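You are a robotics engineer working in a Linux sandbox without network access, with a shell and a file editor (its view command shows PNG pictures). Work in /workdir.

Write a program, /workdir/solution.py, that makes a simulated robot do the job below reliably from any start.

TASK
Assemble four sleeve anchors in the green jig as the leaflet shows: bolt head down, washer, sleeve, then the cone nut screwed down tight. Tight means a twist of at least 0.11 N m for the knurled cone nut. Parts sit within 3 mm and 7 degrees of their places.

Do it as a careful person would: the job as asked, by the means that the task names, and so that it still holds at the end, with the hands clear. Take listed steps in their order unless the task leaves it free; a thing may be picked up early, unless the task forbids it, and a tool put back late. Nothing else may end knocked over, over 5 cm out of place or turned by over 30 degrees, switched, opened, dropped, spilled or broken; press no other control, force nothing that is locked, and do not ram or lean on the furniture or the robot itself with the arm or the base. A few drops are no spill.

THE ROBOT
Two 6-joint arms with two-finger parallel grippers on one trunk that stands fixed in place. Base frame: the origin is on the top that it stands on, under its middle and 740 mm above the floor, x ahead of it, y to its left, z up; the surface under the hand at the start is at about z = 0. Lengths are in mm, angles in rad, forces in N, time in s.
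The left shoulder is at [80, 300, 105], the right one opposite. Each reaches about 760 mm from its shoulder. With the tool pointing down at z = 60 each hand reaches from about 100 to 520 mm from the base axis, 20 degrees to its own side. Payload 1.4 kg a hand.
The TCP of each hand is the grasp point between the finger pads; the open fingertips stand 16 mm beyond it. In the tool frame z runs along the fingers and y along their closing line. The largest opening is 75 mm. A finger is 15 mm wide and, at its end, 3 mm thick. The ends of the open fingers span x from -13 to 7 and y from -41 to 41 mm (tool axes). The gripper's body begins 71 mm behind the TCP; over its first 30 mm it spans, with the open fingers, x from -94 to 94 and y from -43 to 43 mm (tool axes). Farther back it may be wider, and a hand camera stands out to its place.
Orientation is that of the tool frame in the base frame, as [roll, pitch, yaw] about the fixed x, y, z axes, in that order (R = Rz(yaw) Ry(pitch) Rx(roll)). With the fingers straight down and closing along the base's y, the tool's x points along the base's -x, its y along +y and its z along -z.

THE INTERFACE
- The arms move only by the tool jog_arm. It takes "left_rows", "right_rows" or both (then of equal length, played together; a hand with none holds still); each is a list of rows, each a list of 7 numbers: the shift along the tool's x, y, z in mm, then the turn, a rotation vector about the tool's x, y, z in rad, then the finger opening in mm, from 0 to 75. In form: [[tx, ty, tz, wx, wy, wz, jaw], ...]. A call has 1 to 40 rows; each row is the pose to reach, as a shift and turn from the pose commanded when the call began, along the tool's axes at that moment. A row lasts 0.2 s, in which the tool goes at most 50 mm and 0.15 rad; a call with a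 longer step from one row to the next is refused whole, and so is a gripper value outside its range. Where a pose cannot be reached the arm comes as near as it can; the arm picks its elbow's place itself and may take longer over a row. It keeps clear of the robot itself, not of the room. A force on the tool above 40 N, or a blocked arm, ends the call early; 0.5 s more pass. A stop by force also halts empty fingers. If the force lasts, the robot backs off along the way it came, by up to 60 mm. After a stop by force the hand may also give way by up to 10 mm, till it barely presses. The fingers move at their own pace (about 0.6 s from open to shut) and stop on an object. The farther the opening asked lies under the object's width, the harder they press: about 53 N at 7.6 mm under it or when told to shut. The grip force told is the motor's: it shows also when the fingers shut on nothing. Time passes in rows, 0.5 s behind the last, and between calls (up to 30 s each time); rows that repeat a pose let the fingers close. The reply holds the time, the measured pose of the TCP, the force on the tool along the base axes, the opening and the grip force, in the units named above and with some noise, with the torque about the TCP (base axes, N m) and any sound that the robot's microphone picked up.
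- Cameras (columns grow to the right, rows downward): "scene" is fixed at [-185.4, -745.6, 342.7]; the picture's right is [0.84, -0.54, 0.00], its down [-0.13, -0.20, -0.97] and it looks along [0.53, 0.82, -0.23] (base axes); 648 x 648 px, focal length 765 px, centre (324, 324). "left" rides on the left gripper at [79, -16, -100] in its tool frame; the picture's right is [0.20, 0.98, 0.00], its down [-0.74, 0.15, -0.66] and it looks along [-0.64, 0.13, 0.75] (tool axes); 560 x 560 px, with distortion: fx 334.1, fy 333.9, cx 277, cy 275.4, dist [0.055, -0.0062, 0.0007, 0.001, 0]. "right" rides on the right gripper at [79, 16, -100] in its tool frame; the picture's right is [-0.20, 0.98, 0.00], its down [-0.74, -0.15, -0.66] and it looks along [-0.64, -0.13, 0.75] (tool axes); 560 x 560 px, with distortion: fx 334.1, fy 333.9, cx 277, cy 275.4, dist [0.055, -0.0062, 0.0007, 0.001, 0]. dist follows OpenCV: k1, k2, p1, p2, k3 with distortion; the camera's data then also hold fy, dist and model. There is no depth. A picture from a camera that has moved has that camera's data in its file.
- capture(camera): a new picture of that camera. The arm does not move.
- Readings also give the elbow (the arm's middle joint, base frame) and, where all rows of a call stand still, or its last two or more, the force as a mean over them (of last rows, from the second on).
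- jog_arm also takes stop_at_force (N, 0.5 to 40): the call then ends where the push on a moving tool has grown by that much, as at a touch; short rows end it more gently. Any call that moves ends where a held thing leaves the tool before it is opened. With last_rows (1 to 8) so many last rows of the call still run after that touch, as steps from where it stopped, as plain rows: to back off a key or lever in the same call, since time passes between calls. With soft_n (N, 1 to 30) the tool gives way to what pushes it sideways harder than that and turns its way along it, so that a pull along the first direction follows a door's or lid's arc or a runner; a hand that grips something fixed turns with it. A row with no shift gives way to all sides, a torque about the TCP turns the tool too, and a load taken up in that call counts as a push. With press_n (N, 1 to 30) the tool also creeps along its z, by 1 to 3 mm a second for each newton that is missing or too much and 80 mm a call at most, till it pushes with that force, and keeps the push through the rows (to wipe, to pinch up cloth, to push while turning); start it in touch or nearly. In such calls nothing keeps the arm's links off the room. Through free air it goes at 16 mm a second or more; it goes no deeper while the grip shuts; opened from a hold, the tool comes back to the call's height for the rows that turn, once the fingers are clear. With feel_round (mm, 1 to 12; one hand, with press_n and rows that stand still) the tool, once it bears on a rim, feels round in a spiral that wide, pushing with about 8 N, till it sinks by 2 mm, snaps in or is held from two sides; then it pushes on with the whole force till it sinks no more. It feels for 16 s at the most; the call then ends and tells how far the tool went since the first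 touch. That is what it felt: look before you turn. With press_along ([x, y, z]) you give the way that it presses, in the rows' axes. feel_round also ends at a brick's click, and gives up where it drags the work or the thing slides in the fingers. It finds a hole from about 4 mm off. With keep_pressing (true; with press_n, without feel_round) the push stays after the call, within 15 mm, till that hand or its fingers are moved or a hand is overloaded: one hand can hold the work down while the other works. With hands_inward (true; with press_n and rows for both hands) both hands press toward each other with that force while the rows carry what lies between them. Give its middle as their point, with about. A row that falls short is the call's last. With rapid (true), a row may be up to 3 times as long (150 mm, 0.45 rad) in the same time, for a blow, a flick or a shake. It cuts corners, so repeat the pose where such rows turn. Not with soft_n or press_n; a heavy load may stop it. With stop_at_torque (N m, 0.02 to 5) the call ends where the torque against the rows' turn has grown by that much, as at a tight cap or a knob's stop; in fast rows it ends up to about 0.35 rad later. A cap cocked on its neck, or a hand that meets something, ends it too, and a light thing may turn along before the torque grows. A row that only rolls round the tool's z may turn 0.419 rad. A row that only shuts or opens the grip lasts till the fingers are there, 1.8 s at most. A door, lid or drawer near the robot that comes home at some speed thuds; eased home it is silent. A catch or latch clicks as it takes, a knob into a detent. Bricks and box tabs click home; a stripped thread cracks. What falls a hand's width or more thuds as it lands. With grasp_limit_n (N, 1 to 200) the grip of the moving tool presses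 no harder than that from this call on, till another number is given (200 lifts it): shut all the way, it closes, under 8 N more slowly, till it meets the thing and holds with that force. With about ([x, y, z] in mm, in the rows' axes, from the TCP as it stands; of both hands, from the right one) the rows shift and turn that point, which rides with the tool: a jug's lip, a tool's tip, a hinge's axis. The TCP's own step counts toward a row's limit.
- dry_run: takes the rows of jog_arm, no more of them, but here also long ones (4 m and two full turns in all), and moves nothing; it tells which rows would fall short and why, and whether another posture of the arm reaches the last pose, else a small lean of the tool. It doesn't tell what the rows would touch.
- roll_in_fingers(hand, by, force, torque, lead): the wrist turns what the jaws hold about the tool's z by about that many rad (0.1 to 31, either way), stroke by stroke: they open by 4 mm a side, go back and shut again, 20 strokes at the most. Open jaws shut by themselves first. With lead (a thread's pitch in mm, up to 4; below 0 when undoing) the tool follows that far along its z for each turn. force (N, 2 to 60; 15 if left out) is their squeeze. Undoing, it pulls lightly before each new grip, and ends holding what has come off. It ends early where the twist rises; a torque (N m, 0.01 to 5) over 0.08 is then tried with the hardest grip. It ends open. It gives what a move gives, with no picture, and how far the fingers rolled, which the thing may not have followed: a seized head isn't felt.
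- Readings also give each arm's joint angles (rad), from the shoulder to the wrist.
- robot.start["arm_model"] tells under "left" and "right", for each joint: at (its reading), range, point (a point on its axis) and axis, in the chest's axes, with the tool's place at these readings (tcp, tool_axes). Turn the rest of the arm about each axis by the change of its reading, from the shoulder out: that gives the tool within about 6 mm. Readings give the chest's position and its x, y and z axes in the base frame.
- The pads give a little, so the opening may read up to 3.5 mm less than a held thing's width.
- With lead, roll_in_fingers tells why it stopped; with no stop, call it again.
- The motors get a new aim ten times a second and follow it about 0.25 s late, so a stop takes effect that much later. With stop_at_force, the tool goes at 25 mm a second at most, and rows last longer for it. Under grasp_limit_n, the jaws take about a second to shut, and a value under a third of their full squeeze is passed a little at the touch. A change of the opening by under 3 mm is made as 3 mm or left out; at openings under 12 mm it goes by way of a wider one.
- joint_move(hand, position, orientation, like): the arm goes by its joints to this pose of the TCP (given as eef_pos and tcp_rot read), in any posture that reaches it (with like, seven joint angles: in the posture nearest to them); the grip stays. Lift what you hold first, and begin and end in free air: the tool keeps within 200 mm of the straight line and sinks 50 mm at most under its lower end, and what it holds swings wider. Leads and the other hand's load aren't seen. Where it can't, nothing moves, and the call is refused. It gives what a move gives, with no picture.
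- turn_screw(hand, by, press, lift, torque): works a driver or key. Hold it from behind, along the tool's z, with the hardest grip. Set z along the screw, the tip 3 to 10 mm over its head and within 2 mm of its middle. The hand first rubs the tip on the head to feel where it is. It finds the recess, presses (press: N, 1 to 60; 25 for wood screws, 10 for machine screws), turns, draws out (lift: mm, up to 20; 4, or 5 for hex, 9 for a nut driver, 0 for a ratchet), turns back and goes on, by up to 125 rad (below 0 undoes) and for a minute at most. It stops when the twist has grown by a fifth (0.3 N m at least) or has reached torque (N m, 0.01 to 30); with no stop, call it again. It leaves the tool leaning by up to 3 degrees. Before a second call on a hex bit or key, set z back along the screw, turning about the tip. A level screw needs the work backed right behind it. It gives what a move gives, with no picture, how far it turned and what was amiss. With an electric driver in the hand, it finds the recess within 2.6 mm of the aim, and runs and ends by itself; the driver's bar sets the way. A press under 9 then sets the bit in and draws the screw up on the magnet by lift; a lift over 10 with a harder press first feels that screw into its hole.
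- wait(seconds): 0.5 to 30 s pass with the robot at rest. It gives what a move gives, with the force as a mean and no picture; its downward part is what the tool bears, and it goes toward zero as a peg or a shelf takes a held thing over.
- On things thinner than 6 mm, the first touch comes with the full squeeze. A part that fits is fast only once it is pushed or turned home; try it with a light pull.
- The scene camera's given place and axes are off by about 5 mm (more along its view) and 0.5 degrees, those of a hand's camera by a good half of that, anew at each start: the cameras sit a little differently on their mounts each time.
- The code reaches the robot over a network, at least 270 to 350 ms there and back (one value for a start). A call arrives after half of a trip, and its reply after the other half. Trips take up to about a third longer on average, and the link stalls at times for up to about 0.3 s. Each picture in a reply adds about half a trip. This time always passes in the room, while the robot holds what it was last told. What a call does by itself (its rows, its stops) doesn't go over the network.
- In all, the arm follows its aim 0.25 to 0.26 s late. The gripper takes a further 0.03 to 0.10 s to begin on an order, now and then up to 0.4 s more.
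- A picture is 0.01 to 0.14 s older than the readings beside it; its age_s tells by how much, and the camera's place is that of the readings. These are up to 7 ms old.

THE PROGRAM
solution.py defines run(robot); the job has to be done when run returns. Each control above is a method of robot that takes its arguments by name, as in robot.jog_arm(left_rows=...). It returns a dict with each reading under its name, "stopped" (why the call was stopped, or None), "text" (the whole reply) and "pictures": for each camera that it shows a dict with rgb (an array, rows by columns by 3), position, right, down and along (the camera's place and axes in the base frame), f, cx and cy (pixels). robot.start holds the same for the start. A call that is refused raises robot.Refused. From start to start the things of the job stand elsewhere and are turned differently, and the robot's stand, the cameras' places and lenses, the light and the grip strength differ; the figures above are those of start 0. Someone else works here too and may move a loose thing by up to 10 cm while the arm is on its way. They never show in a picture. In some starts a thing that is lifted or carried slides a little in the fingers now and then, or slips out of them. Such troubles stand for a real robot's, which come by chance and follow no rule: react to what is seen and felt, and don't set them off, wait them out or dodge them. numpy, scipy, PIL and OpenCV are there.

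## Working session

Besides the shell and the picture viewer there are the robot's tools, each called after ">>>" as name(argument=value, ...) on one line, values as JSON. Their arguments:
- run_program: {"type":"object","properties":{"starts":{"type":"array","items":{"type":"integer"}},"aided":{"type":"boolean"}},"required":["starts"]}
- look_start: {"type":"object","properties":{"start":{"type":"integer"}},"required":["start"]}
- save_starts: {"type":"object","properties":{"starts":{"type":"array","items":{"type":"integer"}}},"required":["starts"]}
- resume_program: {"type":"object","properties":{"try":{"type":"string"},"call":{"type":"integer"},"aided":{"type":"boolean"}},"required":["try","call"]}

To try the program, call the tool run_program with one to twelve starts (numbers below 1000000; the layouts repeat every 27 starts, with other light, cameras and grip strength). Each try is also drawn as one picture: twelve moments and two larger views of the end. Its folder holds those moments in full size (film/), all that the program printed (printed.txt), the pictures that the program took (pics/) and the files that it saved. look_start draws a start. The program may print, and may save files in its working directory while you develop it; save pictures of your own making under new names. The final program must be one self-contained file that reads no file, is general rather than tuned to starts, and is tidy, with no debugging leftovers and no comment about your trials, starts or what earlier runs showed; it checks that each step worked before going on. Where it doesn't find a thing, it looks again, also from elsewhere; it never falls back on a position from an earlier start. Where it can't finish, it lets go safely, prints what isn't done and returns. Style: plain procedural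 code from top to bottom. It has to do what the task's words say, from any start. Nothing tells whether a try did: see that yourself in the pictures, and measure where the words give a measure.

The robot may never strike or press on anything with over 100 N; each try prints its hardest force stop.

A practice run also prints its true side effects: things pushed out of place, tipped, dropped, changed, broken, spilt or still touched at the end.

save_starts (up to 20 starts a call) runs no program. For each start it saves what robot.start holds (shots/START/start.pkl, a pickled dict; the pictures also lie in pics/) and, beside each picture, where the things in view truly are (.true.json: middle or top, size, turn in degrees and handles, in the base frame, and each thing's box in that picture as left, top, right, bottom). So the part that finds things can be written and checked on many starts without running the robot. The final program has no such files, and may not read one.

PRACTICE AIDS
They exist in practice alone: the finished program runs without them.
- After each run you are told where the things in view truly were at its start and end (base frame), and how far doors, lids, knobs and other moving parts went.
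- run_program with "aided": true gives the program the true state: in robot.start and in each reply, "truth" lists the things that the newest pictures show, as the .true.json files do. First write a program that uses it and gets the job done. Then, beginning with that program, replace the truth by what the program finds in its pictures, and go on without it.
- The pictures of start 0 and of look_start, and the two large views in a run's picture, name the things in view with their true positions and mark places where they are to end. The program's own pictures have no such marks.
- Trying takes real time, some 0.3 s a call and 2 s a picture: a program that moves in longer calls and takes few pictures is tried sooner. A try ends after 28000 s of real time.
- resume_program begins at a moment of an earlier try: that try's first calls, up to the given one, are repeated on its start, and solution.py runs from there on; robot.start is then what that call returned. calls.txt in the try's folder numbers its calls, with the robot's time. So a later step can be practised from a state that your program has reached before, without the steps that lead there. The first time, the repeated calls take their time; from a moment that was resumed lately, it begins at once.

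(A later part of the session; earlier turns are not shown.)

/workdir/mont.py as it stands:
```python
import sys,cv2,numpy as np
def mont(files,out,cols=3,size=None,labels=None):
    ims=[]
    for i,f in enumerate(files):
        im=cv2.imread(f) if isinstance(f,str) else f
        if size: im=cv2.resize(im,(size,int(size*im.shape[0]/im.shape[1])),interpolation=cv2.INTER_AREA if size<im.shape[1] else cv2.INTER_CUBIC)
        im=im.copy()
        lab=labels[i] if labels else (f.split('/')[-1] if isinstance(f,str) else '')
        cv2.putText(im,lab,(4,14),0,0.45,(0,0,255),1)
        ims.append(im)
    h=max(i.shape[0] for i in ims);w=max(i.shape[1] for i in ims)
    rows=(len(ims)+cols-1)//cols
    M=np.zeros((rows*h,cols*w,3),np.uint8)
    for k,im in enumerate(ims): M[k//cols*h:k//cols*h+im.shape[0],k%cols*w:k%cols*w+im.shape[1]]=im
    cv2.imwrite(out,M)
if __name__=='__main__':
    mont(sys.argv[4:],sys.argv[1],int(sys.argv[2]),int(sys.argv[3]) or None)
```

```bash
cd /workdir && cat src/p2_vision.py
```

```text
# ---------------------------------------------------------------- shapes
# A shape has straight edges, rings and round walls that show in pictures, and convex solids that hide them.

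def solid(corners):
    corners = np.array(corners, float)
    middle = corners.mean(0)
    return dict(planes=np.unique(np.round(ConvexHull(corners).equations, 5), axis=0), corners=corners,
                middle=middle, radius=np.linalg.norm(corners - middle, axis=1).max())


def polygon(radius, z, sides, x=0.0, y=0.0, phase=0.0):
    angle = phase + np.arange(sides) * 2 * np.pi / sides
    return np.c_[x + radius * np.cos(angle), y + radius * np.sin(angle), np.full(sides, z)]


def hexagon(across, z, x=0.0):
    return polygon(across / np.sqrt(3), z, 6, x, phase=30 * DEG)


def rectangle(length, width, z, y=0.0):
    return np.array([[1, 1, 0], [-1, 1, 0], [-1, -1, 0], [1, -1, 0]]) * [length / 2, width / 2, 0] + [0, y, z]


def edge(a, b, step):
    """Points along a straight edge, each with its direction."""
    a, b = np.array(a, float), np.array(b, float)
    count = max(int(np.linalg.norm(b - a) / step), 1)
    share = np.linspace(0, 1, count + 2)[1:-1, None]
    return np.c_[a + share * (b - a), np.tile(unit(b - a), (count, 1))]


def loop(corners, step):
    return np.vstack([edge(a, b, step) for a, b in zip(corners, np.roll(corners, -1, 0))])


def ring(radius, z, count, x=0.0, y=0.0):
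    return np.c_[polygon(radius, z, count, x, y), polygon(1, 0, count, phase=np.pi / 2)]


def turned(profile, x=0.0, y=0.0):
    return solid(np.vstack([polygon(radius, z, 16, x, y) for radius, z in profile]))


def slab(length, width, low, high, y=0.0, step=5.0):
    under, over = rectangle(length, width, low, y), rectangle(length, width, high, y)
    return [loop(under, step), loop(over, step)], solid(np.vstack([under, over]))


def shape(edges, solids, walls=()):
    return dict(edges=np.vstack(edges), solids=solids, walls=walls)


LEAN = 20 * DEG
SOCKETS = (-75.0, -25.0, 25.0, 75.0)
PEGS = (-85.5, -28.5, 28.5, 85.5)
DIM = dict(jl=209.05, jw=68.9, j0=2.95, j1=19.75, floor=20.55, rim=28.0,
           rl=230., rw=120., r0=2.6, r1=11.7, bl=220.4, bw=39.9, b0=12., b1=28., by=32., hole=12.,
           sl=229.3, sw=118.7, s0=1.7, s1=12., pr=4.9, pt=3.9, p1=30.5, p2=17.7, py=31.8,
           head=8., af=19., shank=6., neck=79., tip=4.6, top=80.4,
           wr=14.82, wb=6.53, w0=0.4, w1=4., sr=8.85, sb=6.53, sl0=0., sl1=57.9, se=8.8,
           n0=7.43, n1=9.17, nk=8., nb=6.13, nz0=0., nz1=20.1, nb0=6.5)


def make_shapes(d):
    edges, plate = slab(d["jl"], d["jw"], d["j0"], d["j1"])
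    solids = [plate]
    for x in SOCKETS:
        loops = [hexagon(32.2, d["rim"], x), hexagon(32.2, d["floor"], x),
                 hexagon(22.45, d["rim"], x), hexagon(19.7, d["floor"], x)]
        edges += [loop(corners, 3.2) for corners in loops]
        solids += [solid(np.vstack([corners[[k - 1, k]] for corners in loops])) for k in range(6)]
    jig = shape(edges, solids)

    edges, plate = slab(d["rl"], d["rw"], d["r0"], d["r1"])
    more, bar = slab(d["bl"], d["bw"], d["b0"], d["b1"], d["by"])
    rack = shape(edges + more + [ring(d["hole"], d["b1"], 20, x, 32) for x in PEGS], [plate, bar])

    edges, plate = slab(d["sl"], d["sw"], d["s0"], d["s1"])
    pegs = [(x, y, top) for x in PEGS for y, top in ((d["py"], d["p1"]), (-d["py"], d["p2"]))]
    board = shape(edges + [ring(d["pt"], top, 10, x, y) for x, y, top in pegs],
                  [plate] + [turned([(d["pr"], 12), (d["pr"], top - 1), (d["pt"], top)], x, y) for x, y, top in pegs],
                  [(x, y, d["pr"], 13, d["pr"], top - 1, 3) for x, y, top in pegs])

    under, over = hexagon(d["af"], 0), hexagon(d["af"], d["head"])
    bolt = shape([loop(under, 2.1), loop(over, 2.1), ring(d["tip"], d["top"], 20)]
                 + [edge(a, b, 2.5) for a, b in zip(under, over)],
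                 [solid(np.vstack([under, over])), turned([(d["shank"], 8), (d["shank"], d["neck"]), (d["tip"], d["top"])])],
                 [(0, 0, d["shank"], 12, d["shank"], 77, 22)])
    washer = shape([ring(d["wr"], d["w0"], 36), ring(d["wr"], d["w1"], 36), ring(d["wb"], 4, 18), ring(d["wb"], 0, 18)],
                   [turned([(d["wr"], 0), (d["wr"], 4)])])
    sleeve = shape([ring(radius, z, 24) for radius in (d["se"], d["sb"]) for z in (d["sl0"], d["sl1"])],
                   [turned([(d["sr"] - 0.2, d["sl0"]), (d["sr"] - 0.2, d["sl1"])])], [(0, 0, d["sr"], 2, d["sr"], 56, 20)])
    nut = shape([ring(d["n0"], d["nz0"], 24), ring(d["nb0"], d["nz0"], 18), ring(d["n1"], d["nz1"], 26), ring(d["nb"], d["nz1"], 20)],
                [turned([(d["n0"], d["nz0"]), (d["n1"], d["nk"]), (d["n1"], d["nz1"])])],
                [(0, 0, d["n0"], d["nz0"], d["n1"], d["nk"], 6), (0, 0, d["n1"], d["nk"], d["n1"], d["nz1"], 8)])
    return dict(jig=jig, rack=rack, board=board, bolt=bolt, washer=washer, sleeve=sleeve, nut=nut)


SHAPES = make_shapes(DIM)

# Cuts through a finger: z, then x of its back and its front, then y of its inner and its outer face.
FINGER = np.array([[15.3, -6.5, 6.3, 0, 3], [-12, -30, 6, 1, 7.6], [-40, -55, 7, 2, 19.2], [-66, -92, 8, 2, 31]])
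FINGER_EDGES = np.vstack([edge([5.67, 3.15, 13.63], [5.86, 7.55, -11.89], 2), edge([5.86, 7.55, -11.89], [6.08, 19.1, -40], 2.2),
                          edge([-6.79, -0.33, 14.42], [-55.11, 2.5, -40], 4.5), edge([6.51, 0.51, 16.43], [-6.79, -0.33, 14.42], 4),
                          edge([5.67, 3.15, 13.63], [6.51, 0.51, 16.43], 3)])


def gripper_solids(opening, grow):
    solids = [solid(grid([-95, 22], [-75, 75], [-100, -64]))]
    for sign in (1, -1):
        cuts = [grid([back - grow, front + grow], sign * (opening / 2 + np.array([inner - grow, outer + grow])),
                     [z + grow * (z > 0)]) for z, back, front, inner, outer in FINGER]
        solids += [solid(np.vstack(cuts[:2])), solid(np.vstack(cuts[1:]))]
    return solids


def fixture_pose(name):
    return flat_pose(*world["state"][SLOT[name]])


def hidden(points, eye, solids):
    """Which points the solids hide from the eye."""
    length = np.linalg.norm(eye - points, axis=1)
    way, out = unit(eye - points), np.zeros(len(points), bool)
    for body in solids:
        near = np.flatnonzero(np.linalg.norm(np.cross(body["middle"] - points, way), axis=1) < body["radius"])
        if len(near):
            planes = body["planes"]
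            rate = way[near] @ planes[:, :3].T
            rate = np.where(np.abs(rate) < 1e-9, 1e-9, rate)
            cut = -(points[near] @ planes[:, :3].T + planes[:, 3] + 0.05) / rate
            enter = np.maximum(np.where(rate < 0, cut, -1e9).max(1), 0.6)
            out[near] |= enter < np.minimum(np.where(rate > 0, cut, 1e9).min(1), length[near])
    return out


def contour(form, eye):
    """The edges of a shape, and the outlines of its round walls as seen from the eye."""
    edges = [form["edges"]]
    for x, y, r0, z0, r1, z1, count in form["walls"]:
        slope, away = (r1 - r0) / (z1 - z0), np.hypot(eye[0] - x, eye[1] - y)
        share = (r0 + slope * (eye[2] - z0)) / max(away, 1e-6)
        if abs(share) < 0.95:
            for sign in (1, -1):
                angle = np.arctan2(eye[1] - y, eye[0] - x) + sign * np.arccos(share)
                out = np.array([np.cos(angle), np.sin(angle), 0])
                a, b = out * r0 + [x, y, z0], out * r1 + [x, y, z1]
                edges.append(edge(a, b, np.linalg.norm(b - a) / (count + 0.5)))
    return np.vstack(edges)


# ---------------------------------------------------------------- pictures

def project(view, points):
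    """Pixels of points that are given in the camera's frame."""
    depth = np.maximum(points[..., 2], 1.0)
    x, y = np.clip(points[..., 0] / depth, -1.6, 1.6), np.clip(points[..., 1] / depth, -1.6, 1.6)
    k1, k2, p1, p2, k3 = view["dist"]
    r = x * x + y * y
    scale = 1 + r * (k1 + r * (k2 + r * k3))
    return np.stack([view["f"] * (x * scale + 2 * p1 * x * y + p2 * (r + 2 * x * x)) + view["cx"],
                     view["fy"] * (y * scale + p1 * (r + 2 * y * y) + 2 * p2 * x * y) + view["cy"]], -1)


def in_picture(view, points, pixels, border=4):
    size = np.array(view["rgb"].shape[1::-1])
    return (points[..., 2] > 20) & (pixels > border).all(-1) & (pixels < size - 1 - border).all(-1)


def sample(image, pixels):
    flat = pixels.reshape(-1, 2).astype(np.float32)
    padded = np.vstack([flat, np.zeros((-len(flat) % 1024 or 1024 * (len(flat) == 0), 2), np.float32)])
    values = cv2.remap(image, padded.reshape(-1, 1024, 2), None, cv2.INTER_LINEAR, borderMode=cv2.BORDER_REPLICATE)
    return values.reshape((-1,) + image.shape[2:])[:len(flat)].reshape(pixels.shape[:-1] + image.shape[2:])


def make_view(hand, picture):
    """A picture, with the arm's state and with what is needed to measure in it."""
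    rgb = np.asarray(picture["rgb"])
    view = dict(hand=hand, rgb=rgb, f=picture["f"], fy=picture.get("fy", picture["f"]), cx=picture["cx"], cy=picture["cy"],
                dist=picture.get("dist", np.zeros(5)), q=arms[hand]["q"], opening=arms[hand]["opening"],
                held=arms[hand]["held"], tone=cv2.GaussianBlur(np.sqrt(rgb.astype(np.float32) + 8) * 16, (0, 0), 0.6))
    view["gripper"] = gripper_solids(view["opening"], 0.9)
    view["mount"] = camera_mount(hand, arm_error(hand))
    view["pose"] = true_pose(hand) @ view["mount"]
    return view


def visible_edges(view, form, T, screens):
    """The edges of a shape at T (in the camera's frame) that show: points, pixels and normals.

    screens lists (solids, pose in the camera's frame) of all else that may be in the way.
    """
    eye = inv(T)[:3, 3]
    edges = contour(form, eye)
    points = apply(T, edges[:, :3])
    pixels = project(view, points)
    along = project(view, points + 0.5 * edges[:, 3:] @ T[:3, :3].T) - pixels
    keep = in_picture(view, points, pixels) & (np.linalg.norm(along, axis=1) > 0.12)
    for solids, pose in [(form["solids"], T)] + screens:
        if keep.any():
            back = inv(pose)
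            keep[keep] = ~hidden(apply(back, points[keep]), back[:3, 3], solids)
    return edges[keep, :3], pixels[keep], unit(along[keep])[:, ::-1] * [1, -1]


def nearest_edges(image, pixels, normals, reach):
    """How far along each normal the picture has an edge, and how strong it is."""
    steps = np.arange(-reach - 1.5, reach + 1.51, 0.5)
    line = pixels[:, None] + steps[None, :, None] * normals[:, None]
    profile = sum(sample(image, line + k * (normals[:, ::-1] * [1, -1])[:, None]) for k in (-1, 0, 1)) / 3
    slope = profile[:, 3:] - profile[:, :-3]
    slope, steps = np.linalg.norm(slope[:, 1:] + slope[:, :-1], axis=2) / 2, steps[2:-2]
    peak = (slope[:, 1:-1] >= slope[:, :-2]) & (slope[:, 1:-1] > slope[:, 2:])
    best = np.argmax(peak * np.sqrt(slope[:, 1:-1]) * np.exp(-(steps[1:-1] / reach) ** 2), 1) + 1
    row = np.arange(len(pixels))
    a, b, c = slope[row, best - 1], slope[row, best], slope[row, best + 1]
    found = peak[row, best - 1]
    return np.where(found, steps[best] + 0.25 * (a - c) / np.minimum(a - 2 * b + c, -1e-6), reach), b * found


def match_edges(view, form, T, screens, reach):
    points, pixels, normals = visible_edges(view, form, T, screens)
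    offset, strength = nearest_edges(view["tone"], pixels, normals, reach)
    weight = np.clip(strength / 12, 0, 1) ** 2
    return dict(points=points, seen=pixels + offset[:, None] * normals, normals=normals, weight=weight,
                good=np.clip(strength / 9, 0, 1) * np.exp(-0.5 * (offset / 0.8) ** 2))


def edge_equations(view, match, pose_of, guess, reach):
    """Normal equations for the unknowns behind pose_of, which gives a shape's pose in the camera's frame."""
    poses = pose_of(guess + np.vstack([0 * guess, np.eye(len(guess)) * 1e-4]))
    miss = ((match["seen"] - project(view, apply(poses, match["points"]))) * match["normals"]).sum(-1)
    rate = (miss[0] - miss[1:]) / 1e-4
    weight = match["weight"] / (1 + (miss[0] / max(reach / 4, 0.45)) ** 2) ** (1 if reach > 2 else 2) / max(reach / 2, 1)
    return rate * weight @ rate.T, rate @ (weight * miss[0])


def solve_edges(terms, spread, reaches, guess=None):
    """Fit unknowns with the prior covariance spread to edges. Each term is (view, shape, pose_of, screens).

    Gives the unknowns, their covariance and the last matches.
    """
    prior = np.linalg.inv(spread)
    guess = np.zeros(len(spread)) if guess is None else guess
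    for reach in reaches:
        matches = [match_edges(view, form, pose_of(guess), screens, reach) for view, form, pose_of, screens in terms]
        for _ in range(2):
            H, b = prior.copy(), -prior @ guess
            for (view, _, pose_of, _), match in zip(terms, matches):
                if len(match["points"]):
                    more, pull = edge_equations(view, match, pose_of, guess, reach)
                    H, b = H + more, b + pull
            guess = guess + np.linalg.solve(H, b)
    return guess, np.linalg.inv(H), matches


def quality(matches):
    good = np.concatenate([match["good"] for match in matches])
    return good.sum() / (len(good) + 6)


def screens_for(view, camera, skip=None):
    """The gripper, the parts and the fixtures, but for skip, as they stand in the camera's frame."""
    tool = inv(view["mount"])
    screens = [(view["gripper"], tool)]
    if view["held"] is not None and view["held"] is not skip:
        screens.append((SHAPES[view["held"]["kind"]]["solids"], tool @ view["held"]["grip"]))
    if camera is not None:
        screens += [(SHAPES[part["kind"]]["solids"], inv(camera) @ part["pose"]) for part in world["parts"]
                    if part is not skip and part["pose"] is not None]
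        screens += [(SHAPES[name]["solids"], inv(camera) @ fixture_pose(name)) for name in FIXTURES
                    if name in world["found"] and name != skip]
    return screens
```

```bash
cd /workdir && cat src/p2b_locate.py
```

```text
# ---------------------------------------------------------------- calibration from pictures

JITTER = np.diag(np.r_[np.full(3, 0.3), np.full(3, 0.13 * DEG), np.full(9, 1e-4)] ** 2)
PLATES = {"jig": (210, 70, 20), "rack": (230, 120, 15), "board": (230, 120, 12)}


def absorb(rate, prior, step, posterior):
    """Kalman update from a fit whose unknowns depend on the calibration by rate."""
    gain = world["spread"] @ rate.T @ np.linalg.inv(prior)
    world["state"] = world["state"] + gain @ step
    spread = world["spread"] - gain @ (prior - posterior) @ gain.T
    world["spread"] = (spread + spread.T) / 2


def calibrate_mount(view):
    """Find how the camera sits on the gripper, from the outlines of the open fingers."""
    hand, edges = view["hand"], []
    for sign in (1, -1):
        finger = (FINGER_EDGES + [0, view["opening"] / 2, 0, 0, 0, 0]) * [1, sign, 1, 1, sign, 1]
        inner_face_shows = view["opening"] / 2 - sign * CAMERA_MOUNT[hand][1, 3] > 20
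        edges.append(finger[(FINGER_EDGES[:, 0] > 5) | inner_face_shows])
    form, slots = shape(edges, []), SLOT[hand][MOUNT]
    mount = camera_mount(hand, arm_error(hand))

    def pose_of(step):
        return inv(mount @ nudged(np.eye(4), step, np.zeros(3)))

    shifts = np.pad(grid(*[np.arange(-8, 8.1)] * 3), ((0, 0), (0, 3)))
    shifts = shifts[(np.abs(shifts[:, :3]) <= 3.5 * np.sqrt(np.diag(world["spread"]))[slots[:3]]).all(1)]
    guess = shifts[outline_scores(view, form, pose_of(shifts), pose_of(np.zeros(6)), []).argmax()]
    rate = np.eye(len(world["state"]))[slots]
    prior = rate @ world["spread"] @ rate.T + np.diag(np.r_[np.full(3, 0.15), np.full(3, 1e-4)] ** 2)
    step, posterior, matches = solve_edges([(view, form, pose_of, [])], prior, (3, 2, 1.6, 1.6), guess)
    if quality(matches) > 0.35:
        absorb(rate, prior, step, posterior)
    return quality(matches) > 0.35


def outline_scores(view, form, poses, typical, screens):
    """How well the picture's edges follow a shape at each of many poses near the typical one."""
    if "slopes" not in view:
        soft = cv2.GaussianBlur(view["tone"], (0, 0), 1.2)
        view["slopes"] = [cv2.Sobel(soft, -1, *way) / 8 for way in ((1, 0), (0, 1))]
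    points, _, normals = visible_edges(view, form, typical, screens)
    pixels = project(view, apply(poses, points))
    across = sum(sample(slope, pixels) * normal[:, None] for slope, normal in zip(view["slopes"], normals.T))
    return np.sqrt(np.linalg.norm(across, axis=-1)).sum(-1) / (len(points) + 6)


def modelled_camera(view, state):
    error = state[..., SLOT[view["hand"]]]
    return modelled_pose(view["hand"], view["q"], error) @ camera_mount(view["hand"], error)


def camera_prior(view):
    """The camera's pose by the calibration, and how its errors and the fixtures' depend on that."""
    count = len(world["state"])
    camera = modelled_camera(view, world["state"])
    rate = np.vstack([gap(camera, modelled_camera(view, world["state"] + np.eye(count) * 1e-5)).T / 1e-5, np.eye(count)[48:]])
    return camera, rate, rate @ world["spread"] @ rate.T + JITTER


def fixture_term(view, name, camera):
    place, slots = world["state"][SLOT[name]], SLOT[name] - 42

    def pose_of(step):
        return inv(nudged(camera, step, camera[:3, 3])) @ flat_pose(*np.moveaxis(place + step[..., slots], -1, 0))

    return view, SHAPES[name], pose_of, screens_for(view, camera, name)


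def reaches_from(pixels):
    widest = np.clip(pixels, 2.6, 14)
    return [*np.geomspace(widest, 1.6, int(np.log(widest / 1.6) / 0.45) + 2), 1.6]


def doubt_in_pixels(term, prior):
    """How far a term's edges may lie from where they are expected, or None if few of them show."""
    view, form, pose_of, screens = term
    points = visible_edges(view, form, pose_of(np.zeros(len(prior))), screens)[0]
    if len(points) < 25:
        return None
    steps = np.vstack([np.zeros(len(prior)), np.linalg.cholesky(prior).T * 1e-3])
    pixels = project(view, apply(pose_of(steps), points[::5]))
    return np.median(np.sqrt(((pixels[1:] - pixels[0]) ** 2).sum((0, 2)))) * 1e3


def free_pixels(view):
    """Where the gripper and what it holds leave the picture free."""
    if "free" not in view:
        rows, columns = view["rgb"].shape[:2]
        points = rays(view, grid(np.arange(2, columns, 4), np.arange(2, rows, 4))) * 400
        covered = np.zeros(len(points), bool)
        for solids, pose in screens_for(view, None):
            covered |= hidden(apply(inv(pose), points), inv(pose)[:3, 3], solids)
        covered = cv2.dilate(covered.reshape(columns // 4, -1).T.astype(np.float32), np.ones((3, 3)))
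        view["free"] = 1 - cv2.resize(covered, (columns, rows))
    return view["free"]


def rays(view, pixels):
    """The directions of pixels in the camera's frame."""
    K = np.array([[view["f"], 0, view["cx"]], [0, view["fy"], view["cy"]], [0, 0, 1]])
    flat = cv2.undistortPoints(np.array(pixels, float).reshape(-1, 1, 2), K, np.array(view["dist"], float))[:, 0]
    return unit(np.c_[flat, np.ones(len(flat))])


def colour_maps(view):
    """Logarithms: brightness, how green (as against purple), and how blue (as against orange)."""
    if "colours" not in view:
        red, green, blue = np.moveaxis(np.log(cv2.GaussianBlur(view["rgb"].astype(np.float32), (0, 0), 1.0) + 6), 2, 0)
        view["colours"] = np.dstack([(red + green + blue) / 3, 2 * green - red - blue, blue - red])
    return view["colours"]


def seen_at(view, camera, points):
    """The colours that the picture has at points of the room, and which of these show."""
    local = local_points(camera, points)
    pixels = project(view, local)
    return sample(colour_maps(view), pixels), in_picture(view, local, pixels, 1) & (sample(free_pixels(view), pixels) > 0.9)


def plate_guesses(view, name, camera):
    """The likeliest places (x, y, yaw) of a fixture's plate, from a top view of the table."""
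    length, width, height = PLATES[name]
    steps = np.arange(-420, 421, 3.0)
    points = np.c_[grid(steps, steps) + camera[:2, 3], np.full(len(steps) ** 2, height)]
    colours, shows = seen_at(view, camera, points)
    shows &= np.linalg.norm(points[:, :2] - camera[:2, 3], axis=1) < 2 * camera[2, 3]
    if world["leaflet"] is not None:
        shows &= local_points(world["leaflet"], points)[:, 0] < 0
    _, green, blue = colours.T
    wood = shows & (blue < -0.2)
    if wood.sum() < 300:
        return []
    green = green - np.percentile(green[wood & (green < 0.25)] if (wood & (green < 0.25)).any() else green, 65)
    if name == "jig":
        like = np.clip(np.minimum(green / 0.12 - 1, (blue + 0.2) / 0.1), -0.5, 0.5)
    else:
        like = np.clip(-green / 0.05 - 1, -0.5, 0.5)
        like = np.where(blue < -0.2, like, np.minimum(like, 0))
    like = (like * shows).reshape(len(steps), -1).astype(np.float32)
    cells, guesses = grid(*[np.arange(-147, 148, 3.0)] * 2), []
    for yaw in np.arange(0, np.pi, 4 * DEG):
        outside = (np.abs(cells @ spin(Z, yaw)[:2, :2]) - [length / 2, width / 2]).max(1).reshape(99, 99)
        template = np.where(outside < 0, np.where(outside > -15, 1.3, 0.75), -1.0 * (outside < 15)).astype(np.float32)
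        score = cv2.filter2D(np.maximum(like, 0), -1, template, borderType=cv2.BORDER_CONSTANT)
        score += cv2.filter2D(np.minimum(like, 0), -1, np.maximum(template, -0.25), borderType=cv2.BORDER_CONSTANT)
        guesses.append((score.max() * 18 / (length * width), *points[score.argmax(), :2], yaw))
    chosen = []
    for score, *place in sorted(guesses, reverse=True):
        apart = [np.hypot(*np.subtract(place, other)[:2]) > 25 or abs(wrap(place[2] - other[2], np.pi)) > 0.25 for other in chosen]
        if score > 0.25 and all(apart):
            chosen.append(np.array(place))
    return chosen[:3]


def search_fixture(view, names, camera, prior, skip):
    """Look all over the picture for one of some fixtures that have the same plate, but not where those in skip are.

    Gives its name and the unknowns of its fit, or None.
    """
    best, found = 0.5, None
    for place in plate_guesses(view, names[0], camera):
        if any(np.linalg.norm(place[:2] - world["state"][SLOT[other]][:2]) < 80 for other in skip):
            continue
        world["hints"].setdefault(names[0], []).append(place[:2])
        for name, turn in [(name, turn) for name in names for turn in (0, np.pi)][:1 if "jig" in names else 4]:
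            slots, loose, guess = SLOT[name] - 42, prior.copy(), np.zeros(len(prior))
            loose[slots], loose[:, slots] = 0, 0
            loose[slots, slots] = np.array([2000, 2000, 20]) ** 2
            guess[slots] = place + [0, 0, turn] - world["state"][SLOT[name]]
            guess[slots[2]] = wrap(guess[slots[2]], np.pi if name == "jig" else 2 * np.pi)
            step, _, (match,) = solve_edges([fixture_term(view, name, camera)], loose, reaches_from(12), guess)
            rim = match["points"][match["good"] > 0.4, :2] / PLATES[name][:2] * 2
            whole = min((rim > 0.97).sum(0).min(), (rim < -0.97).sum(0).min()) >= 3
            world.setdefault("dbg", []).append((name, round(quality([match]), 2), whole))
            if quality([match]) > best:
                best, found = quality([match]), (name, step) if whole else None
    return found


def locate(view, search=False):
    """Fit the camera and the fixtures to a picture, and correct the calibration by it.

    With search, fixtures that are unknown or not where they were are looked for all over the picture.
    """
    hand = view["hand"]
    view["mount"] = camera_mount(hand, arm_error(hand))
    camera, rate, prior = camera_prior(view)
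    doubts = {name: doubt_in_pixels(fixture_term(view, name, camera), prior) for name in FIXTURES if name in world["found"]}
    due = [name for name in doubts if doubts[name] is not None]
    names = [name for name in due if doubts[name] < 4.5]
    reaches = reaches_from(2.5 * max([doubts[name] for name in names] + [0]))
    fit = fit_fixtures(view, names, camera, prior, reaches, np.zeros(len(prior)))
    for alike in (("jig",), ("rack", "board")) if search else ():
        if all(name in fit["names"] for name in alike):
            continue
        found = search_fixture(view, alike, camera, prior, fit["names"])
        if found is None or found[0] in fit["names"]:
            continue
        (name, step), slots = found, SLOT[found[0]] - 42
        tried = fit_fixtures(view, [name] if name in world["found"] else [], camera, prior, (3, 2, 1.6), step)
        if tried["names"] and tried["step"] @ np.linalg.solve(prior, tried["step"]) < 45:
            step = tried["step"]
        else:
            place_fixture(name, world["state"][SLOT[name]] + step[slots])
            camera, rate, prior = camera_prior(view)
            step[slots] = 0
        fit = fit_fixtures(view, fit["names"] + [name], camera, prior, reaches_from(5), step)
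    view.update(pose=camera, fixtures=fit["names"], missed=[name for name in due if name not in fit["names"]])
    arms[hand]["fix"] = np.eye(4)
    if fit["names"]:
        absorb(rate, prior, fit["step"], fit["posterior"])
        view.update(pose=nudged(camera, fit["step"], camera[:3, 3]), mount=camera_mount(hand, arm_error(hand)))
        arms[hand]["fix"] = inv(modelled_pose(hand, view["q"], arm_error(hand))) @ view["pose"] @ inv(view["mount"])
    return fit


def fit_fixtures(view, names, camera, prior, reaches, guess):
    """Fit the named fixtures together, leaving out those that the picture doesn't bear out."""
    while names:
        step, posterior, matches = solve_edges([fixture_term(view, name, camera) for name in names], prior, reaches, guess)
        qualities = [quality([match]) for match in matches]
        if min(qualities) > 0.3:
            return dict(names=names, step=step, posterior=posterior, qualities=qualities, matches=matches)
        names = [name for name, value in zip(names, qualities) if value > min(qualities)]
    return dict(names=[])


def place_fixture(name, place):
    slots = SLOT[name]
    world["state"][slots] = place
    world["spread"][slots], world["spread"][:, slots] = 0, 0
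    world["spread"][slots, slots] = np.array([60, 60, 0.5]) ** 2
    world["found"].add(name)
```

```bash
cd /workdir && cat src/p3_motion.py; cat src/zdev.py; cat src/e5.py; cat mk.sh; cat dev.py; cat fake.py
```

```text
# ---------------------------------------------------------------- clearance
# The arm and its load are balls (x, y, z, radius). All else is blocks with rounded upright corners.

def balls_along(a, b, count):
    return np.linspace(a, b, count)


def finger_balls():
    levels = np.array([13.6, 10, 6, 1, -5, -12, -20, -29, -39, -50])
    radius = np.interp(-levels, [-14, 12, 40, 55], [1.7, 3.9, 9.6, 12.5])
    back = np.interp(-levels, [-15, 12, 38, 50], [-6.8, -28, -52, -78]) + radius
    rows = [balls_along([6.5 - r, r, z, r], [x, r, z, r], 5) for z, r, x in zip(levels, radius, back)]
    return np.vstack(rows + [[[-82, 8, -61, 9], [-82, 20, -61, 9]]])


FINGER_BALLS = finger_balls()
BODY_BALLS = np.vstack([np.c_[grid([-82, -60, -38, -16, -3], [-31, -10, 10, 31]), np.tile([-74, 13], (20, 1))],
                        [[-44, 0, -105, 33], [-44, 0, -140, 33], [-78, 0, -100, 21]]])
PART_BALLS = {
    "bolt": np.vstack([balls_along([0, 0, 8, 6], [0, 0, 74.5, 6], 10), np.c_[polygon(7, 4, 6), np.full(6, 4)]]),
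    "washer": np.c_[polygon(13, 2, 14), np.full(14, 2)],
    "sleeve": np.vstack([balls_along([0, 0, 9, 9], [0, 0, 49, 9], 6)] + [np.c_[polygon(6, z, 6), np.full(6, 3)] for z in (3, 55)]),
    "nut": np.vstack([np.c_[polygon(4.4, 3, 6), np.full(6, 3)], np.c_[polygon(5.4, 16, 6), np.full(6, 4)], [[0, 0, 10, 9.3]]])}


def tool_balls(hand, opening, load=None):
    """The gripper and its camera, and a load (kind, pose in the tool's frame)."""
    finger, camera = FINGER_BALLS + [0, opening / 2, 0, 0], CAMERA_MOUNT[hand][:3, 3]
    balls = [finger, finger * [1, -1, 1, 1], BODY_BALLS, balls_along([-5, camera[1] / 3, -125, 8], [*camera, 8], 6),
             [[*(camera + [2, 0, -3]), 18]]]
    if load is not None:
        balls.append(np.c_[apply(load[1], PART_BALLS[load[0]][:, :3]), PART_BALLS[load[0]][:, 3]])
    return np.vstack(balls)


def link_balls(hand, q):
    points = chain(hand, q)[1]
    elbow, wrist, centre = points[..., 2, :], points[..., 3, :], points[..., 4, :]
    centres = np.stack([centre, wrist] + [wrist + (elbow - wrist) * share for share in (0.25, 0.5, 0.75, 1)], -2)
    return centres, np.array([50, 48, 40, 38, 42, 55.0])


def block(pose, half, corner=0.0, owner=None, tool_only=False):
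    half = np.array(half, float)
    return dict(back=inv(pose), middle=pose[:3, 3], half=half, corner=corner, owner=owner, tool_only=tool_only,
                extent=np.abs(pose[:3, :3]) @ half)


def column(pose, radius, low, high, owner=None, tool_only=False):
    middle = pose @ frame(p=[0, 0, (low + high) / 2])
    return block(middle, [radius, radius, (high - low) / 2], radius, owner, tool_only)


def part_blocks(part, pose):
    spans = {"bolt": [(6.2, 0, 80.5), (11, 0, 8)], "washer": [(15, 0, 4)], "sleeve": [(9, 0, 58)], "nut": [(9.4, 0, 20)]}
    return [column(pose, *span, owner=part) for span in spans[part["kind"]]]


def obstacles(hand):
    """All that the arm has to keep clear of. Till the table has been looked over, it keeps high and near."""
    other = HANDS[hand == "left"]
    blocks = [block(frame(p=[0, 0, -500]), [2000, 2000, 500 + world["ceiling"]], owner="table"),
              column(np.eye(4), 56, 0, 150), column(frame(p=[-20, 0, 0]), 50, 150, 800)]
    blocks += [column(frame(p=arms[name]["foot"] * [1, 1, 0]), 58, 0, 160, tool_only=name == hand) for name in HANDS]
    if world["leaflet"] is None:
        blocks.append(block(frame(p=[885, 0, 0]), [500, 2000, 2000]))
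    else:
        blocks.append(block(world["leaflet"] @ frame(spin(Y, LEAN)) @ frame(p=[96, 0, 130]), [100, 218, 160]))
    pieces = {"jig": [(0, 0, 105, 35, 20, 0)] + [(x, 0, 18, 18, 28, 18) for x in SOCKETS],
              "rack": [(0, 0, 115, 60, 12, 0), (0, 32, 110, 20, 28, 0)] + [(x, -32, 5, 5, 24, 5) for x in PEGS],
              "board": [(0, 0, 115, 60, 12, 0)] + [(x, y, 5, 5, top, 5) for x in PEGS for y, top in ((32, 31), (-32, 18))]}
    for name in sorted(world["found"]):
        blocks += [block(fixture_pose(name) @ frame(p=[x, y, top / 2]), [a, b, top / 2], corner, name)
                   for x, y, a, b, top, corner in pieces[name]]
    for part in world["parts"]:
        if part["pose"] is not None:
            blocks += part_blocks(part, part["pose"])
    blocks.append(block(true_pose(other) @ frame(p=[0, 0, -75]), [100, 70, 95], 40, other))
    blocks += [block(frame(p=centre), [radius] * 3, radius, other) for centre, radius in zip(*link_balls(other, arms[other]["q"]))]
    return blocks


def block_distance(box, points):
    local = np.abs(points @ box["back"][:3, :3].T + box["back"][:3, 3]) - box["half"]
    flat = local[..., :2] + box["corner"]
    side = np.linalg.norm(np.maximum(flat, 0), axis=-1) + np.minimum(flat.max(-1), 0) - box["corner"]
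    return np.hypot(np.maximum(side, 0), np.maximum(local[..., 2], 0)) + np.minimum(np.maximum(side, local[..., 2]), 0)


def clearances(hand, q, balls, blocks, far=25.0):
    """For each posture (rows) the clearance from each block, and last from the arm's own upper arm."""
    tool = apply(true_pose(hand, q), balls[:, :3])
    links, thick = link_balls(hand, q)
    out = np.full((len(q), len(blocks) + 1), far)
    for centres, radii, is_tool in ((tool, balls[:, 3], True), (links, thick, False)):
        low, high = (centres - radii[:, None]).min(1) - far, (centres + radii[:, None]).max(1) + far
        for k, box in enumerate(blocks):
            near = np.flatnonzero(((low < box["middle"] + box["extent"]) & (high > box["middle"] - box["extent"])).all(1))
            if len(near) and (is_tool or not box["tool_only"]):
                out[near, k] = np.minimum(out[near, k], (block_distance(box, centres[near]) - radii).min(1))
    points = chain(hand, q)[1]
    upper, offset = points[:, 2:3] - points[:, 1:2], tool - points[:, 1:2]
    share = np.clip((offset * upper).sum(-1) / (upper ** 2).sum(-1), 0, 1)
    out[:, -1] = np.minimum((np.linalg.norm(offset - share[..., None] * upper, axis=-1) - balls[:, 3]).min(1) - 48, far)
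    return out


def load_of(hand):
    part = arms[hand]["held"]
    return None if part is None else (part["kind"], part["grip"])


# ---------------------------------------------------------------- moving

class Trouble(Exception):
    """A step could not be done as planned."""


def play(hand, q, jaw=None, free=True, **options):
    """Take the arm through the postures q, one to a row. With free, the tool is known to touch nothing."""
    arm, reply = arms[hand], None
    arm["jaw"] = arm["jaw"] if jaw is None else float(np.clip(jaw, 0, 75))
    for first in range(0, len(q), 40):
        poses = chain(hand, np.array(q[first:first + 40]))[0]
        steps = inv(arm["aim"]) @ poses
        rows = np.c_[steps[:, :3, 3], rotvec(steps[:, :3, :3]), np.full(len(steps), arm["jaw"])]
        reply = note_reading(world["robot"].jog_arm(**{hand + "_rows": rows.tolist()}, **options))
        miss = gap(poses[-1], arm["read"])
        if reply["stopped"]:
            arm["aim"] = arm["read"]
            break
        arm["aim"] = nudged(poses[-1], miss * 0.25 * (free and np.abs(miss[:3]).max() < 6), poses[-1][:3, 3])
    return reply


def aimed(hand):
    return ideal_angles(hand, arms[hand]["aim"])[0]


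def paced(hand, path, step, turn=0.11):
    """Postures along a path of postures, one to a row, starting and ending gently."""
    poses = chain(hand, path)[0]
    moves = gap(poses[:-1], poses[1:])
    rows = np.maximum(np.linalg.norm(moves[:, :3], axis=1) / step, np.linalg.norm(moves[:, 3:], axis=1) / turn)
    rows = np.r_[0, np.cumsum(np.maximum(rows, np.abs(np.diff(path, axis=0)).max(1) / 0.14) + 1e-9)]
    count = int(rows[-1] + 1.9) if rows[-1] > 1 else 1
    speed = np.minimum(1, np.minimum(np.arange(count) + 1.2, count - np.arange(count)) / 2)
    along = np.cumsum(speed) / speed.sum() * rows[-1]
    return np.stack([np.interp(along, rows, joint) for joint in path.T], 1)


def straight(hand, A, B, count=12):
    """The postures, and the room that the joints have left, along a straight way of the tool."""
    way = gap(A, B)
    return motor_angles(hand, nudged(A, np.linspace(0, 1, count)[:, None] * way, A[:3, 3]))


def glide(hand, T, step=12.0, jaw=None, free=True, **options):
    """Move the tool in a straight line to the true pose T."""
    path, room = straight(hand, true_pose(hand, aimed(hand)), T)
    if room[-1] < -0.02:
        raise Trouble("a pose is out of reach")
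    limits = arms[hand]["range"]
    return play(hand, paced(hand, np.clip(path, limits[:, 0], limits[:, 1]), step), jaw, free, **options)


def way_through(corners, count=36):
    """A smooth path from the first to the last of four postures, drawn toward the middle two."""
    t = np.linspace(0, 1, count)[:, None]
    weights = np.hstack([(1 - t) ** 3, 3 * t * (1 - t) ** 2, 3 * t * t * (1 - t), t ** 3])
    return weights @ corners


def find_way(hand, goal, opening, margin=14.0):
    """A clear path of postures to the goal, or None. Near its ends it may be as close to things as they are."""
    start, limits, blocks = aimed(hand), arms[hand]["range"], obstacles(hand)
    balls = tool_balls(hand, opening, load_of(hand))
    ends = clearances(hand, np.array([start, goal]), balls, blocks)
    raise_tool, rng = np.array([0, -0.3, -0.05, 0.15, 0, 0]), world["random"]
    for scatter, count in ((0, 1), (0.05, 14), (0.15, 24), (0.3, 30), (0.5, 30)):
        shares = np.array([1, 2]) / 3 if count == 1 else np.sort(rng.uniform(-0.1, 1.1, (count, 2)))
        inner = start + shares.reshape(count, 2, 1) * (goal - start) + rng.normal(size=(count, 2, 6)) * scatter * [0.6, 0.6, 1, 1, 0.7, 1]
        inner += rng.uniform(0, 1, (count, 2, 1)) * raise_tool * (count > 1) * (1 + 3 * scatter)
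        inner = np.clip(inner, limits[:, 0] + 0.03, limits[:, 1] - 0.03)
        paths = way_through(np.concatenate([np.tile(start, (count, 1, 1)), inner, np.tile(goal, (count, 1, 1))], 1))
        places = chain(hand, paths)[0][..., :3, 3]
        strides = np.linalg.norm(np.diff(places, axis=1), axis=-1) + 60 * np.abs(np.diff(paths, axis=1)).max(-1)
        for k in np.argsort(strides.sum(1)):
            done = np.r_[0, np.cumsum(strides[k])]
            along = np.linspace(0, done[-1], int(done[-1] / 7) + 3)
            path = np.stack([np.interp(along, done, joint) for joint in paths[k].T], 1)
            need = np.minimum(ends[0] + 0.2 * along[:, None], ends[1] + 0.2 * along[::-1, None]) - 1.5
            need = np.minimum(np.minimum(need, margin), np.where(ends[0] < 0, ends[0] - 2, margin))
            if (clearances(hand, path, balls, blocks) >= need).all() and ideal_angles(hand, chain(hand, path)[0])[1].min() > 4:
                return path
    return None


def travel(hand, T, jaw=None):
    """Take the tool to the true pose T by a clear way."""
    arm = arms[hand]
    arm["fix"] = np.eye(4)
    goal, room = motor_angles(hand, T)
    path = find_way(hand, goal, max(arm["opening"], jaw or 0)) if room > -0.01 else None
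    if path is None:
        raise Trouble("there is no clear way")
    reply = play(hand, paced(hand, path, 30.0), jaw)
    if reply["stopped"] or np.linalg.norm(true_pose(hand)[:3, 3] - T[:3, 3]) > 10:
        raise Trouble("the arm did not get there: %s" % reply["stopped"])


def feasible(hand, poses, balls, blocks, margin):
    """The postures for many poses of the tool, and the least clearance of each; below 0 where out of reach."""
    q, room = motor_angles(hand, poses)
    clear, reach = np.full(len(q), -1.0), room > margin
    if reach.any():
        clear[reach] = clearances(hand, q[reach], balls, blocks).min(1)
    return q, clear, room


def effort(hand, q):
    return np.abs((q - arms[hand]["q"]) * [1.5, 1, 1, 1, 1, 0.7]).max(-1)


def view_poses(hand, target, distance, heading=None):
    """Tool poses that show the target, the best first. heading is the way that the camera should face."""
    rng, count = world["random"], 700
    lean = rng.normal(size=(count, 3)) * [0.3, 0.3, 0]
    R = rot(lean) @ spin(Z, rng.uniform(-np.pi, np.pi, count)) @ spin(Y, np.pi)
    mount = camera_mount(hand, arm_error(hand))
    ray = R @ mount[:3, :3] @ unit(np.array([0, -0.45, 1]))
    poses = frame(R, target - ray * distance * rng.uniform(0.85, 1.15, (count, 1)) - R @ mount[:3, 3])
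    q, clear, _ = feasible(hand, poses, tool_balls(hand, 75, load_of(hand)), obstacles(hand), 0.04)
    cost = 0.3 * effort(hand, q) + 1.2 * np.arccos(-ray[:, 2])
    if heading is not None:
        cost += 0.6 * np.abs(wrap(np.arctan2(-R[:, 1, 0], -R[:, 0, 0]) - heading))
    return [poses[k] for k in np.argsort(cost) if clear[k] > 16]


def look(hand, search=False):
    view = make_view(hand, world["robot"].capture(camera=hand)["pictures"][hand])
    locate(view, search)
    return view


def look_at(hand, target, distance, heading=None, search=False):
    """Go where the camera shows the target and take a picture. Gives None where the arm can't."""
    for T in view_poses(hand, np.array(target, float), distance, heading)[:3]:
        try:
            travel(hand, T, None if arms[hand]["held"] else 75)
        except Trouble:
            continue
        return look(hand, search)
    return None


# ---- development logging (not part of the final program)
import pickle, copy, time, traceback
_LOG = []
_run = run
def say(*a): print('[%6.1f]' % _LOG[-1]['t'] if _LOG else '', *a, flush=True)
class _Robot:
    def __init__(s, robot): s.robot = robot; s.start = robot.start; s.Refused = robot.Refused; s.t = 0
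    def __getattr__(s, name):
        def call(**k):
            snap = copy.deepcopy(({a: b for a, b in world.items() if a not in ('robot', 'views')}, arms)) if name == 'capture' else None
            r = getattr(s.robot, name)(**k); s.t = r.get('t', s.t)
            e = {a: b for a, b in r.items() if a != 'pictures'}
            e['pictures'] = {c: {a: b for a, b in p.items() if a != 'rgb'} for c, p in r.get('pictures', {}).items()}
            _LOG.append(dict(name=name, args=k, reply=e, snap=snap, t=s.t, cpu=time.process_time()))
            if r.get('stopped'): say('call', len(_LOG), 'STOPPED', r['stopped'])
            return r
        return call
def run(robot):
    np.set_printoptions(precision=2, suppress=True, linewidth=200)
    try: _run(_Robot(robot))
    finally:
        st = dict(robot.start); st['pictures'] = {c: {a: b for a, b in p.items() if a != 'rgb'} for c, p in st.get('pictures', {}).items()}
        pickle.dump((st, _LOG, {a: b for a, b in world.items() if a not in ('robot', 'views')}), open('log.pkl', 'wb'))
        say('cpu', round(time.process_time()), 'calls', len(_LOG))

def run(robot):
    set_up(robot)
    for h in HANDS: say(h,calibrate_mount(make_view(h,robot.start['pictures'][h])))
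    def rep(v,tag):
        if v is None: say(tag,'no view');return
        say(tag,v['hand'],'fix',v['fixtures'],'missed',v['missed'],[(a[0],float(b),bool(c)) for a,b,c in world.get('dbg',[])],v['pose'][:3,3]);world['dbg']=[]
    for h,ys in (('left',(320,160,20,450)),('right',(-240,-120,-350,30))):
        for y in ys: rep(look_at(h,[240,y,0],330,0.,True),y)
        for name in (('rack','jig') if h=='left' else ('board','jig')):
            for head in (-1.1,1.1,0):
                if name in world['found']: rep(look_at(h,fixture_pose(name)[:3,3],300,head,True),name)
        rep(look_at(h,[380,100 if h=='left' else -60,0],360,0.,False),'leaflet')
        rep(look_at(h,[240,-SIDE[h]*330,0],330,0.,False),'park')
    say(world['state'][48:]*([1,1,57.3]*3))
cd /workdir; f="src/p1_base.py src/p2_vision.py src/p2b_locate.py"; [ -f src/p2c_parts.py ] && f="$f src/p2c_parts.py"; cat $f src/p3_motion.py "$@" src/zdev.py > solution.py; python -m py_compile solution.py
import pickle,types,sys,time,glob
for _f in ['p1_base','p2_vision','p2b_locate','p2c_parts','p3_motion']:
    try: _s=open(f'/workdir/src/{_f}.py').read()
    except FileNotFoundError: continue
    exec(compile(_s,_f,'exec'))
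from mont import mont
np.set_printoptions(precision=2,suppress=True,linewidth=190)
def load(run):
    st,L=pickle.load(open(f'/workdir/runs/{run}/log.pkl','rb'));out=[]
    for i,(n,k,r,prev) in enumerate(L):
        if n=='capture': out.append(dict(r['pictures'][k['camera']],hand=k['camera'],read=prev,truth=r.get('truth'),i=i))
    return st,L,out
def drawv(view,sets,zoom=2,box=None):
    im=cv2.resize(view['rgb'][...,::-1],None,fx=zoom,fy=zoom,interpolation=cv2.INTER_CUBIC)
    for uv,col in sets:
        for u in uv: cv2.circle(im,tuple(int(round(((x+.5)*zoom-.5)*8)) for x in u),6,col,-1,cv2.LINE_AA,3)
    if box is not None: im=im[max(box[1],0)*zoom:box[3]*zoom,max(box[0],0)*zoom:box[2]*zoom]
    return im
def overlay(view,zoom=2,box=(0,0,560,300)):
    sets=[];cam=view['pose']
    for n in world['found']: sets.append((visible_edges(view,SHAPES[n],inv(cam)@fixture_pose(n),screens_for(view,cam,n))[1],(0,0,255) if n in view.get('fixtures',[]) else (255,0,255)))
    for p in world['parts']:
        if p['pose'] is not None: sets.append((visible_edges(view,SHAPES[p['kind']],inv(cam)@p['pose'],screens_for(view,cam,p))[1],(255,0,0)))
    return drawv(view,sets,zoom,box)
# kinematic stand-in for dry tests of motion code: returns commanded poses and a fixed picture
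import pickle,numpy as np,sys,time
from scipy.spatial.transform import Rotation
import solution as S
class Fake:
    Refused=ValueError
    def __init__(s,n): s.start=pickle.load(open(f'/workdir/shots/{n}/start.pkl','rb'));s.r=dict(s.start);s.T={h:S.frame(Rotation.from_euler('xyz',s.r[h+'_tcp_rot']).as_matrix(),s.r[h+'_eef_pos']) for h in S.HANDS}
    def jog_arm(s,**k):
        s.r=dict(s.r,stopped=None)
        for h in S.HANDS:
            if h+'_rows' in k:
                R=np.array(k[h+'_rows']);T=s.T[h]@S.frame(S.rot(R[:,3:6]),R[:,:3]);g=S.gap(np.vstack([s.T[h][None],T[:-1]]),T)
                assert np.linalg.norm(g[:,:3],axis=1).max()<50 and np.linalg.norm(g[:,3:],axis=1).max()<.15,g
                s.T[h]=T[-1];s.r[h+'_eef_pos']=T[-1][:3,3];s.r[h+'_tcp_rot']=Rotation.from_matrix(T[-1][:3,:3]).as_euler('xyz');s.r['t']+=.2*len(R)+.8;s.r[h+'_opening']=R[-1,6]
        return s.r
    def capture(s,camera): p=dict(s.start['pictures'][camera]);p['rgb']=p['rgb']*0+128;return dict(pictures={camera:p})
import os;os.chdir('/tmp');S.run(Fake(int(sys.argv[1])))
```

```bash
cd /workdir && ls runs/009_start5 runs/009_start5/pics | head -60 && cat runs/009_start5/printed.txt | cut -c1-200 && python mont.py v/a.png 4 420 $(ls runs/009_start5/pics/*.png | tail -n +4 | head -16)
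```

```text
runs/009_start5:
calls.txt
film
film.png
log.pkl
pics
printed.txt
solution.py

runs/009_start5/pics:
000_left.json
000_left.png
000_right.json
000_right.png
000_scene.json
000_scene.png
002_left.json
002_left.png
005_left.json
005_left.png
007_left.json
007_left.png
010_left.json
010_left.png
013_left.json
013_left.png
016_left.json
016_left.png
018_left.json
018_left.png
021_left.json
021_left.png
023_left.json
023_left.png
026_right.json
026_right.png
028_right.json
028_right.png
031_right.json
031_right.png
033_right.json
033_right.png
036_right.json
036_right.png
039_right.json
039_right.png
041_right.json
041_right.png
044_right.json
044_right.png
047_right.json
047_right.png
049_right.json
049_right.png
052_right.json
052_right.png
054_right.json
054_right.png
 left True
 right True
[   2.5] 320 left fix [] missed [] [('r', 0.33, True), ('r', 0.87, False), ('b', 0.52, True), ('b', 0.5, True), ('r', 0.22, False), ('r', 0.25, False), ('b', 0.25, True), ('b', 0.24, True), ('r', 0.23
[   6.0] 160 left fix ['jig'] missed [] [('j', 0.9, True), ('j', 0.33, False), ('j', 0.33, False), ('r', 0.41, False), ('r', 0.82, False), ('b', 0.65, False), ('b', 0.59, False), ('r', 0.23, False), (
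[   9.9] 20 left fix ['jig'] missed [] [('j', 0.81, True), ('j', 0.32, False), ('j', 0.27, False), ('r', 0.42, False), ('r', 0.83, False), ('b', 0.58, False), ('b', 0.65, False), ('r', 0.36, False), (
[  14.8] 450 left fix [] missed [] [('r', 0.43, False), ('r', 0.75, False), ('b', 0.52, False), ('b', 0.53, False), ('r', 0.23, False), ('r', 0.23, False), ('b', 0.25, False), ('b', 0.29, False), ('r'
[  19.8] jig left fix ['jig'] missed [] [] [194.25 135.06 255.97]
[  25.7] jig left fix ['jig'] missed [] [] [257.75  92.33 269.16]
[  30.0] jig left fix ['jig'] missed [] [('r', 0.38, False), ('r', 0.82, False), ('b', 0.57, False), ('b', 0.53, False)] [140.83 110.1  294.97]
[  32.8] leaflet left fix ['jig'] missed [] [] [171.31  85.32 327.65]
[  35.9] park left fix [] missed [] [] [126.39 279.66 254.49]
[  39.0] -240 right fix ['board'] missed [] [('r', 0.39, True), ('r', 0.46, False), ('b', 0.51, True), ('b', 0.54, True), ('r', 0.22, False), ('r', 0.23, False), ('b', 0.22, False), ('b', 0.2, False),
[  42.7] -120 right fix ['board'] missed ['jig'] [('j', 0.47, False), ('r', 0.34, False), ('r', 0.34, False), ('b', 0.57, True), ('b', 0.64, True), ('r', 0.19, False), ('r', 0.22, True), ('b', 0.21, T
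[  46.9] -350 right fix [] missed ['board'] [('r', 0.4, False), ('r', 0.44, False), ('b', 0.57, False), ('b', 0.43, False), ('r', 0.2, False), ('r', 0.2, False), ('b', 0.23, False), ('b', 0.22, False)
[  51.6] 30 right fix ['board'] missed ['jig'] [('j', 0.69, False), ('j', 0.25, False)] [199.08 -44.98 282.92]
[  55.7] board right fix [] missed ['board'] [('r', 0.34, False), ('r', 0.32, False), ('b', 0.52, False), ('b', 0.57, False), ('r', 0.21, False), ('r', 0.17, False), ('b', 0.23, False), ('b', 0.22, Fa
[  62.3] board right fix ['board'] missed ['jig'] [('r', 0.38, False), ('r', 0.33, False), ('b', 0.59, True), ('b', 0.68, True), ('r', 0.19, False), ('r', 0.21, False), ('b', 0.18, False), ('b', 0.19,
[  66.7] board right fix ['board'] missed [] [] [ 177.8  -236.5   253.89]
[  71.6] jig right fix ['board', 'jig'] missed [] [('j', 0.77, True)] [229.18  89.93 262.84]
[  77.5] jig right fix ['jig'] missed [] [('r', 0.37, True), ('r', 0.8, False), ('b', 0.42, False), ('b', 0.41, False), ('r', 0.26, False), ('r', 0.3, False), ('b', 0.26, False), ('b', 0.26, False), (
[  81.5] jig right fix ['jig'] missed ['board'] [] [167.61  64.05 249.22]
[  84.3] leaflet right fix ['jig', 'board'] missed [] [] [158.82 -24.79 253.68]
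[  87.5] park right fix ['board'] missed [] [] [  89.56 -248.38  227.66]
[  87.5] [ 255.09   60.07   37.41    0.      0.      0.    249.87 -230.89  -91.12]
[  87.5] cpu 16 calls 42
```

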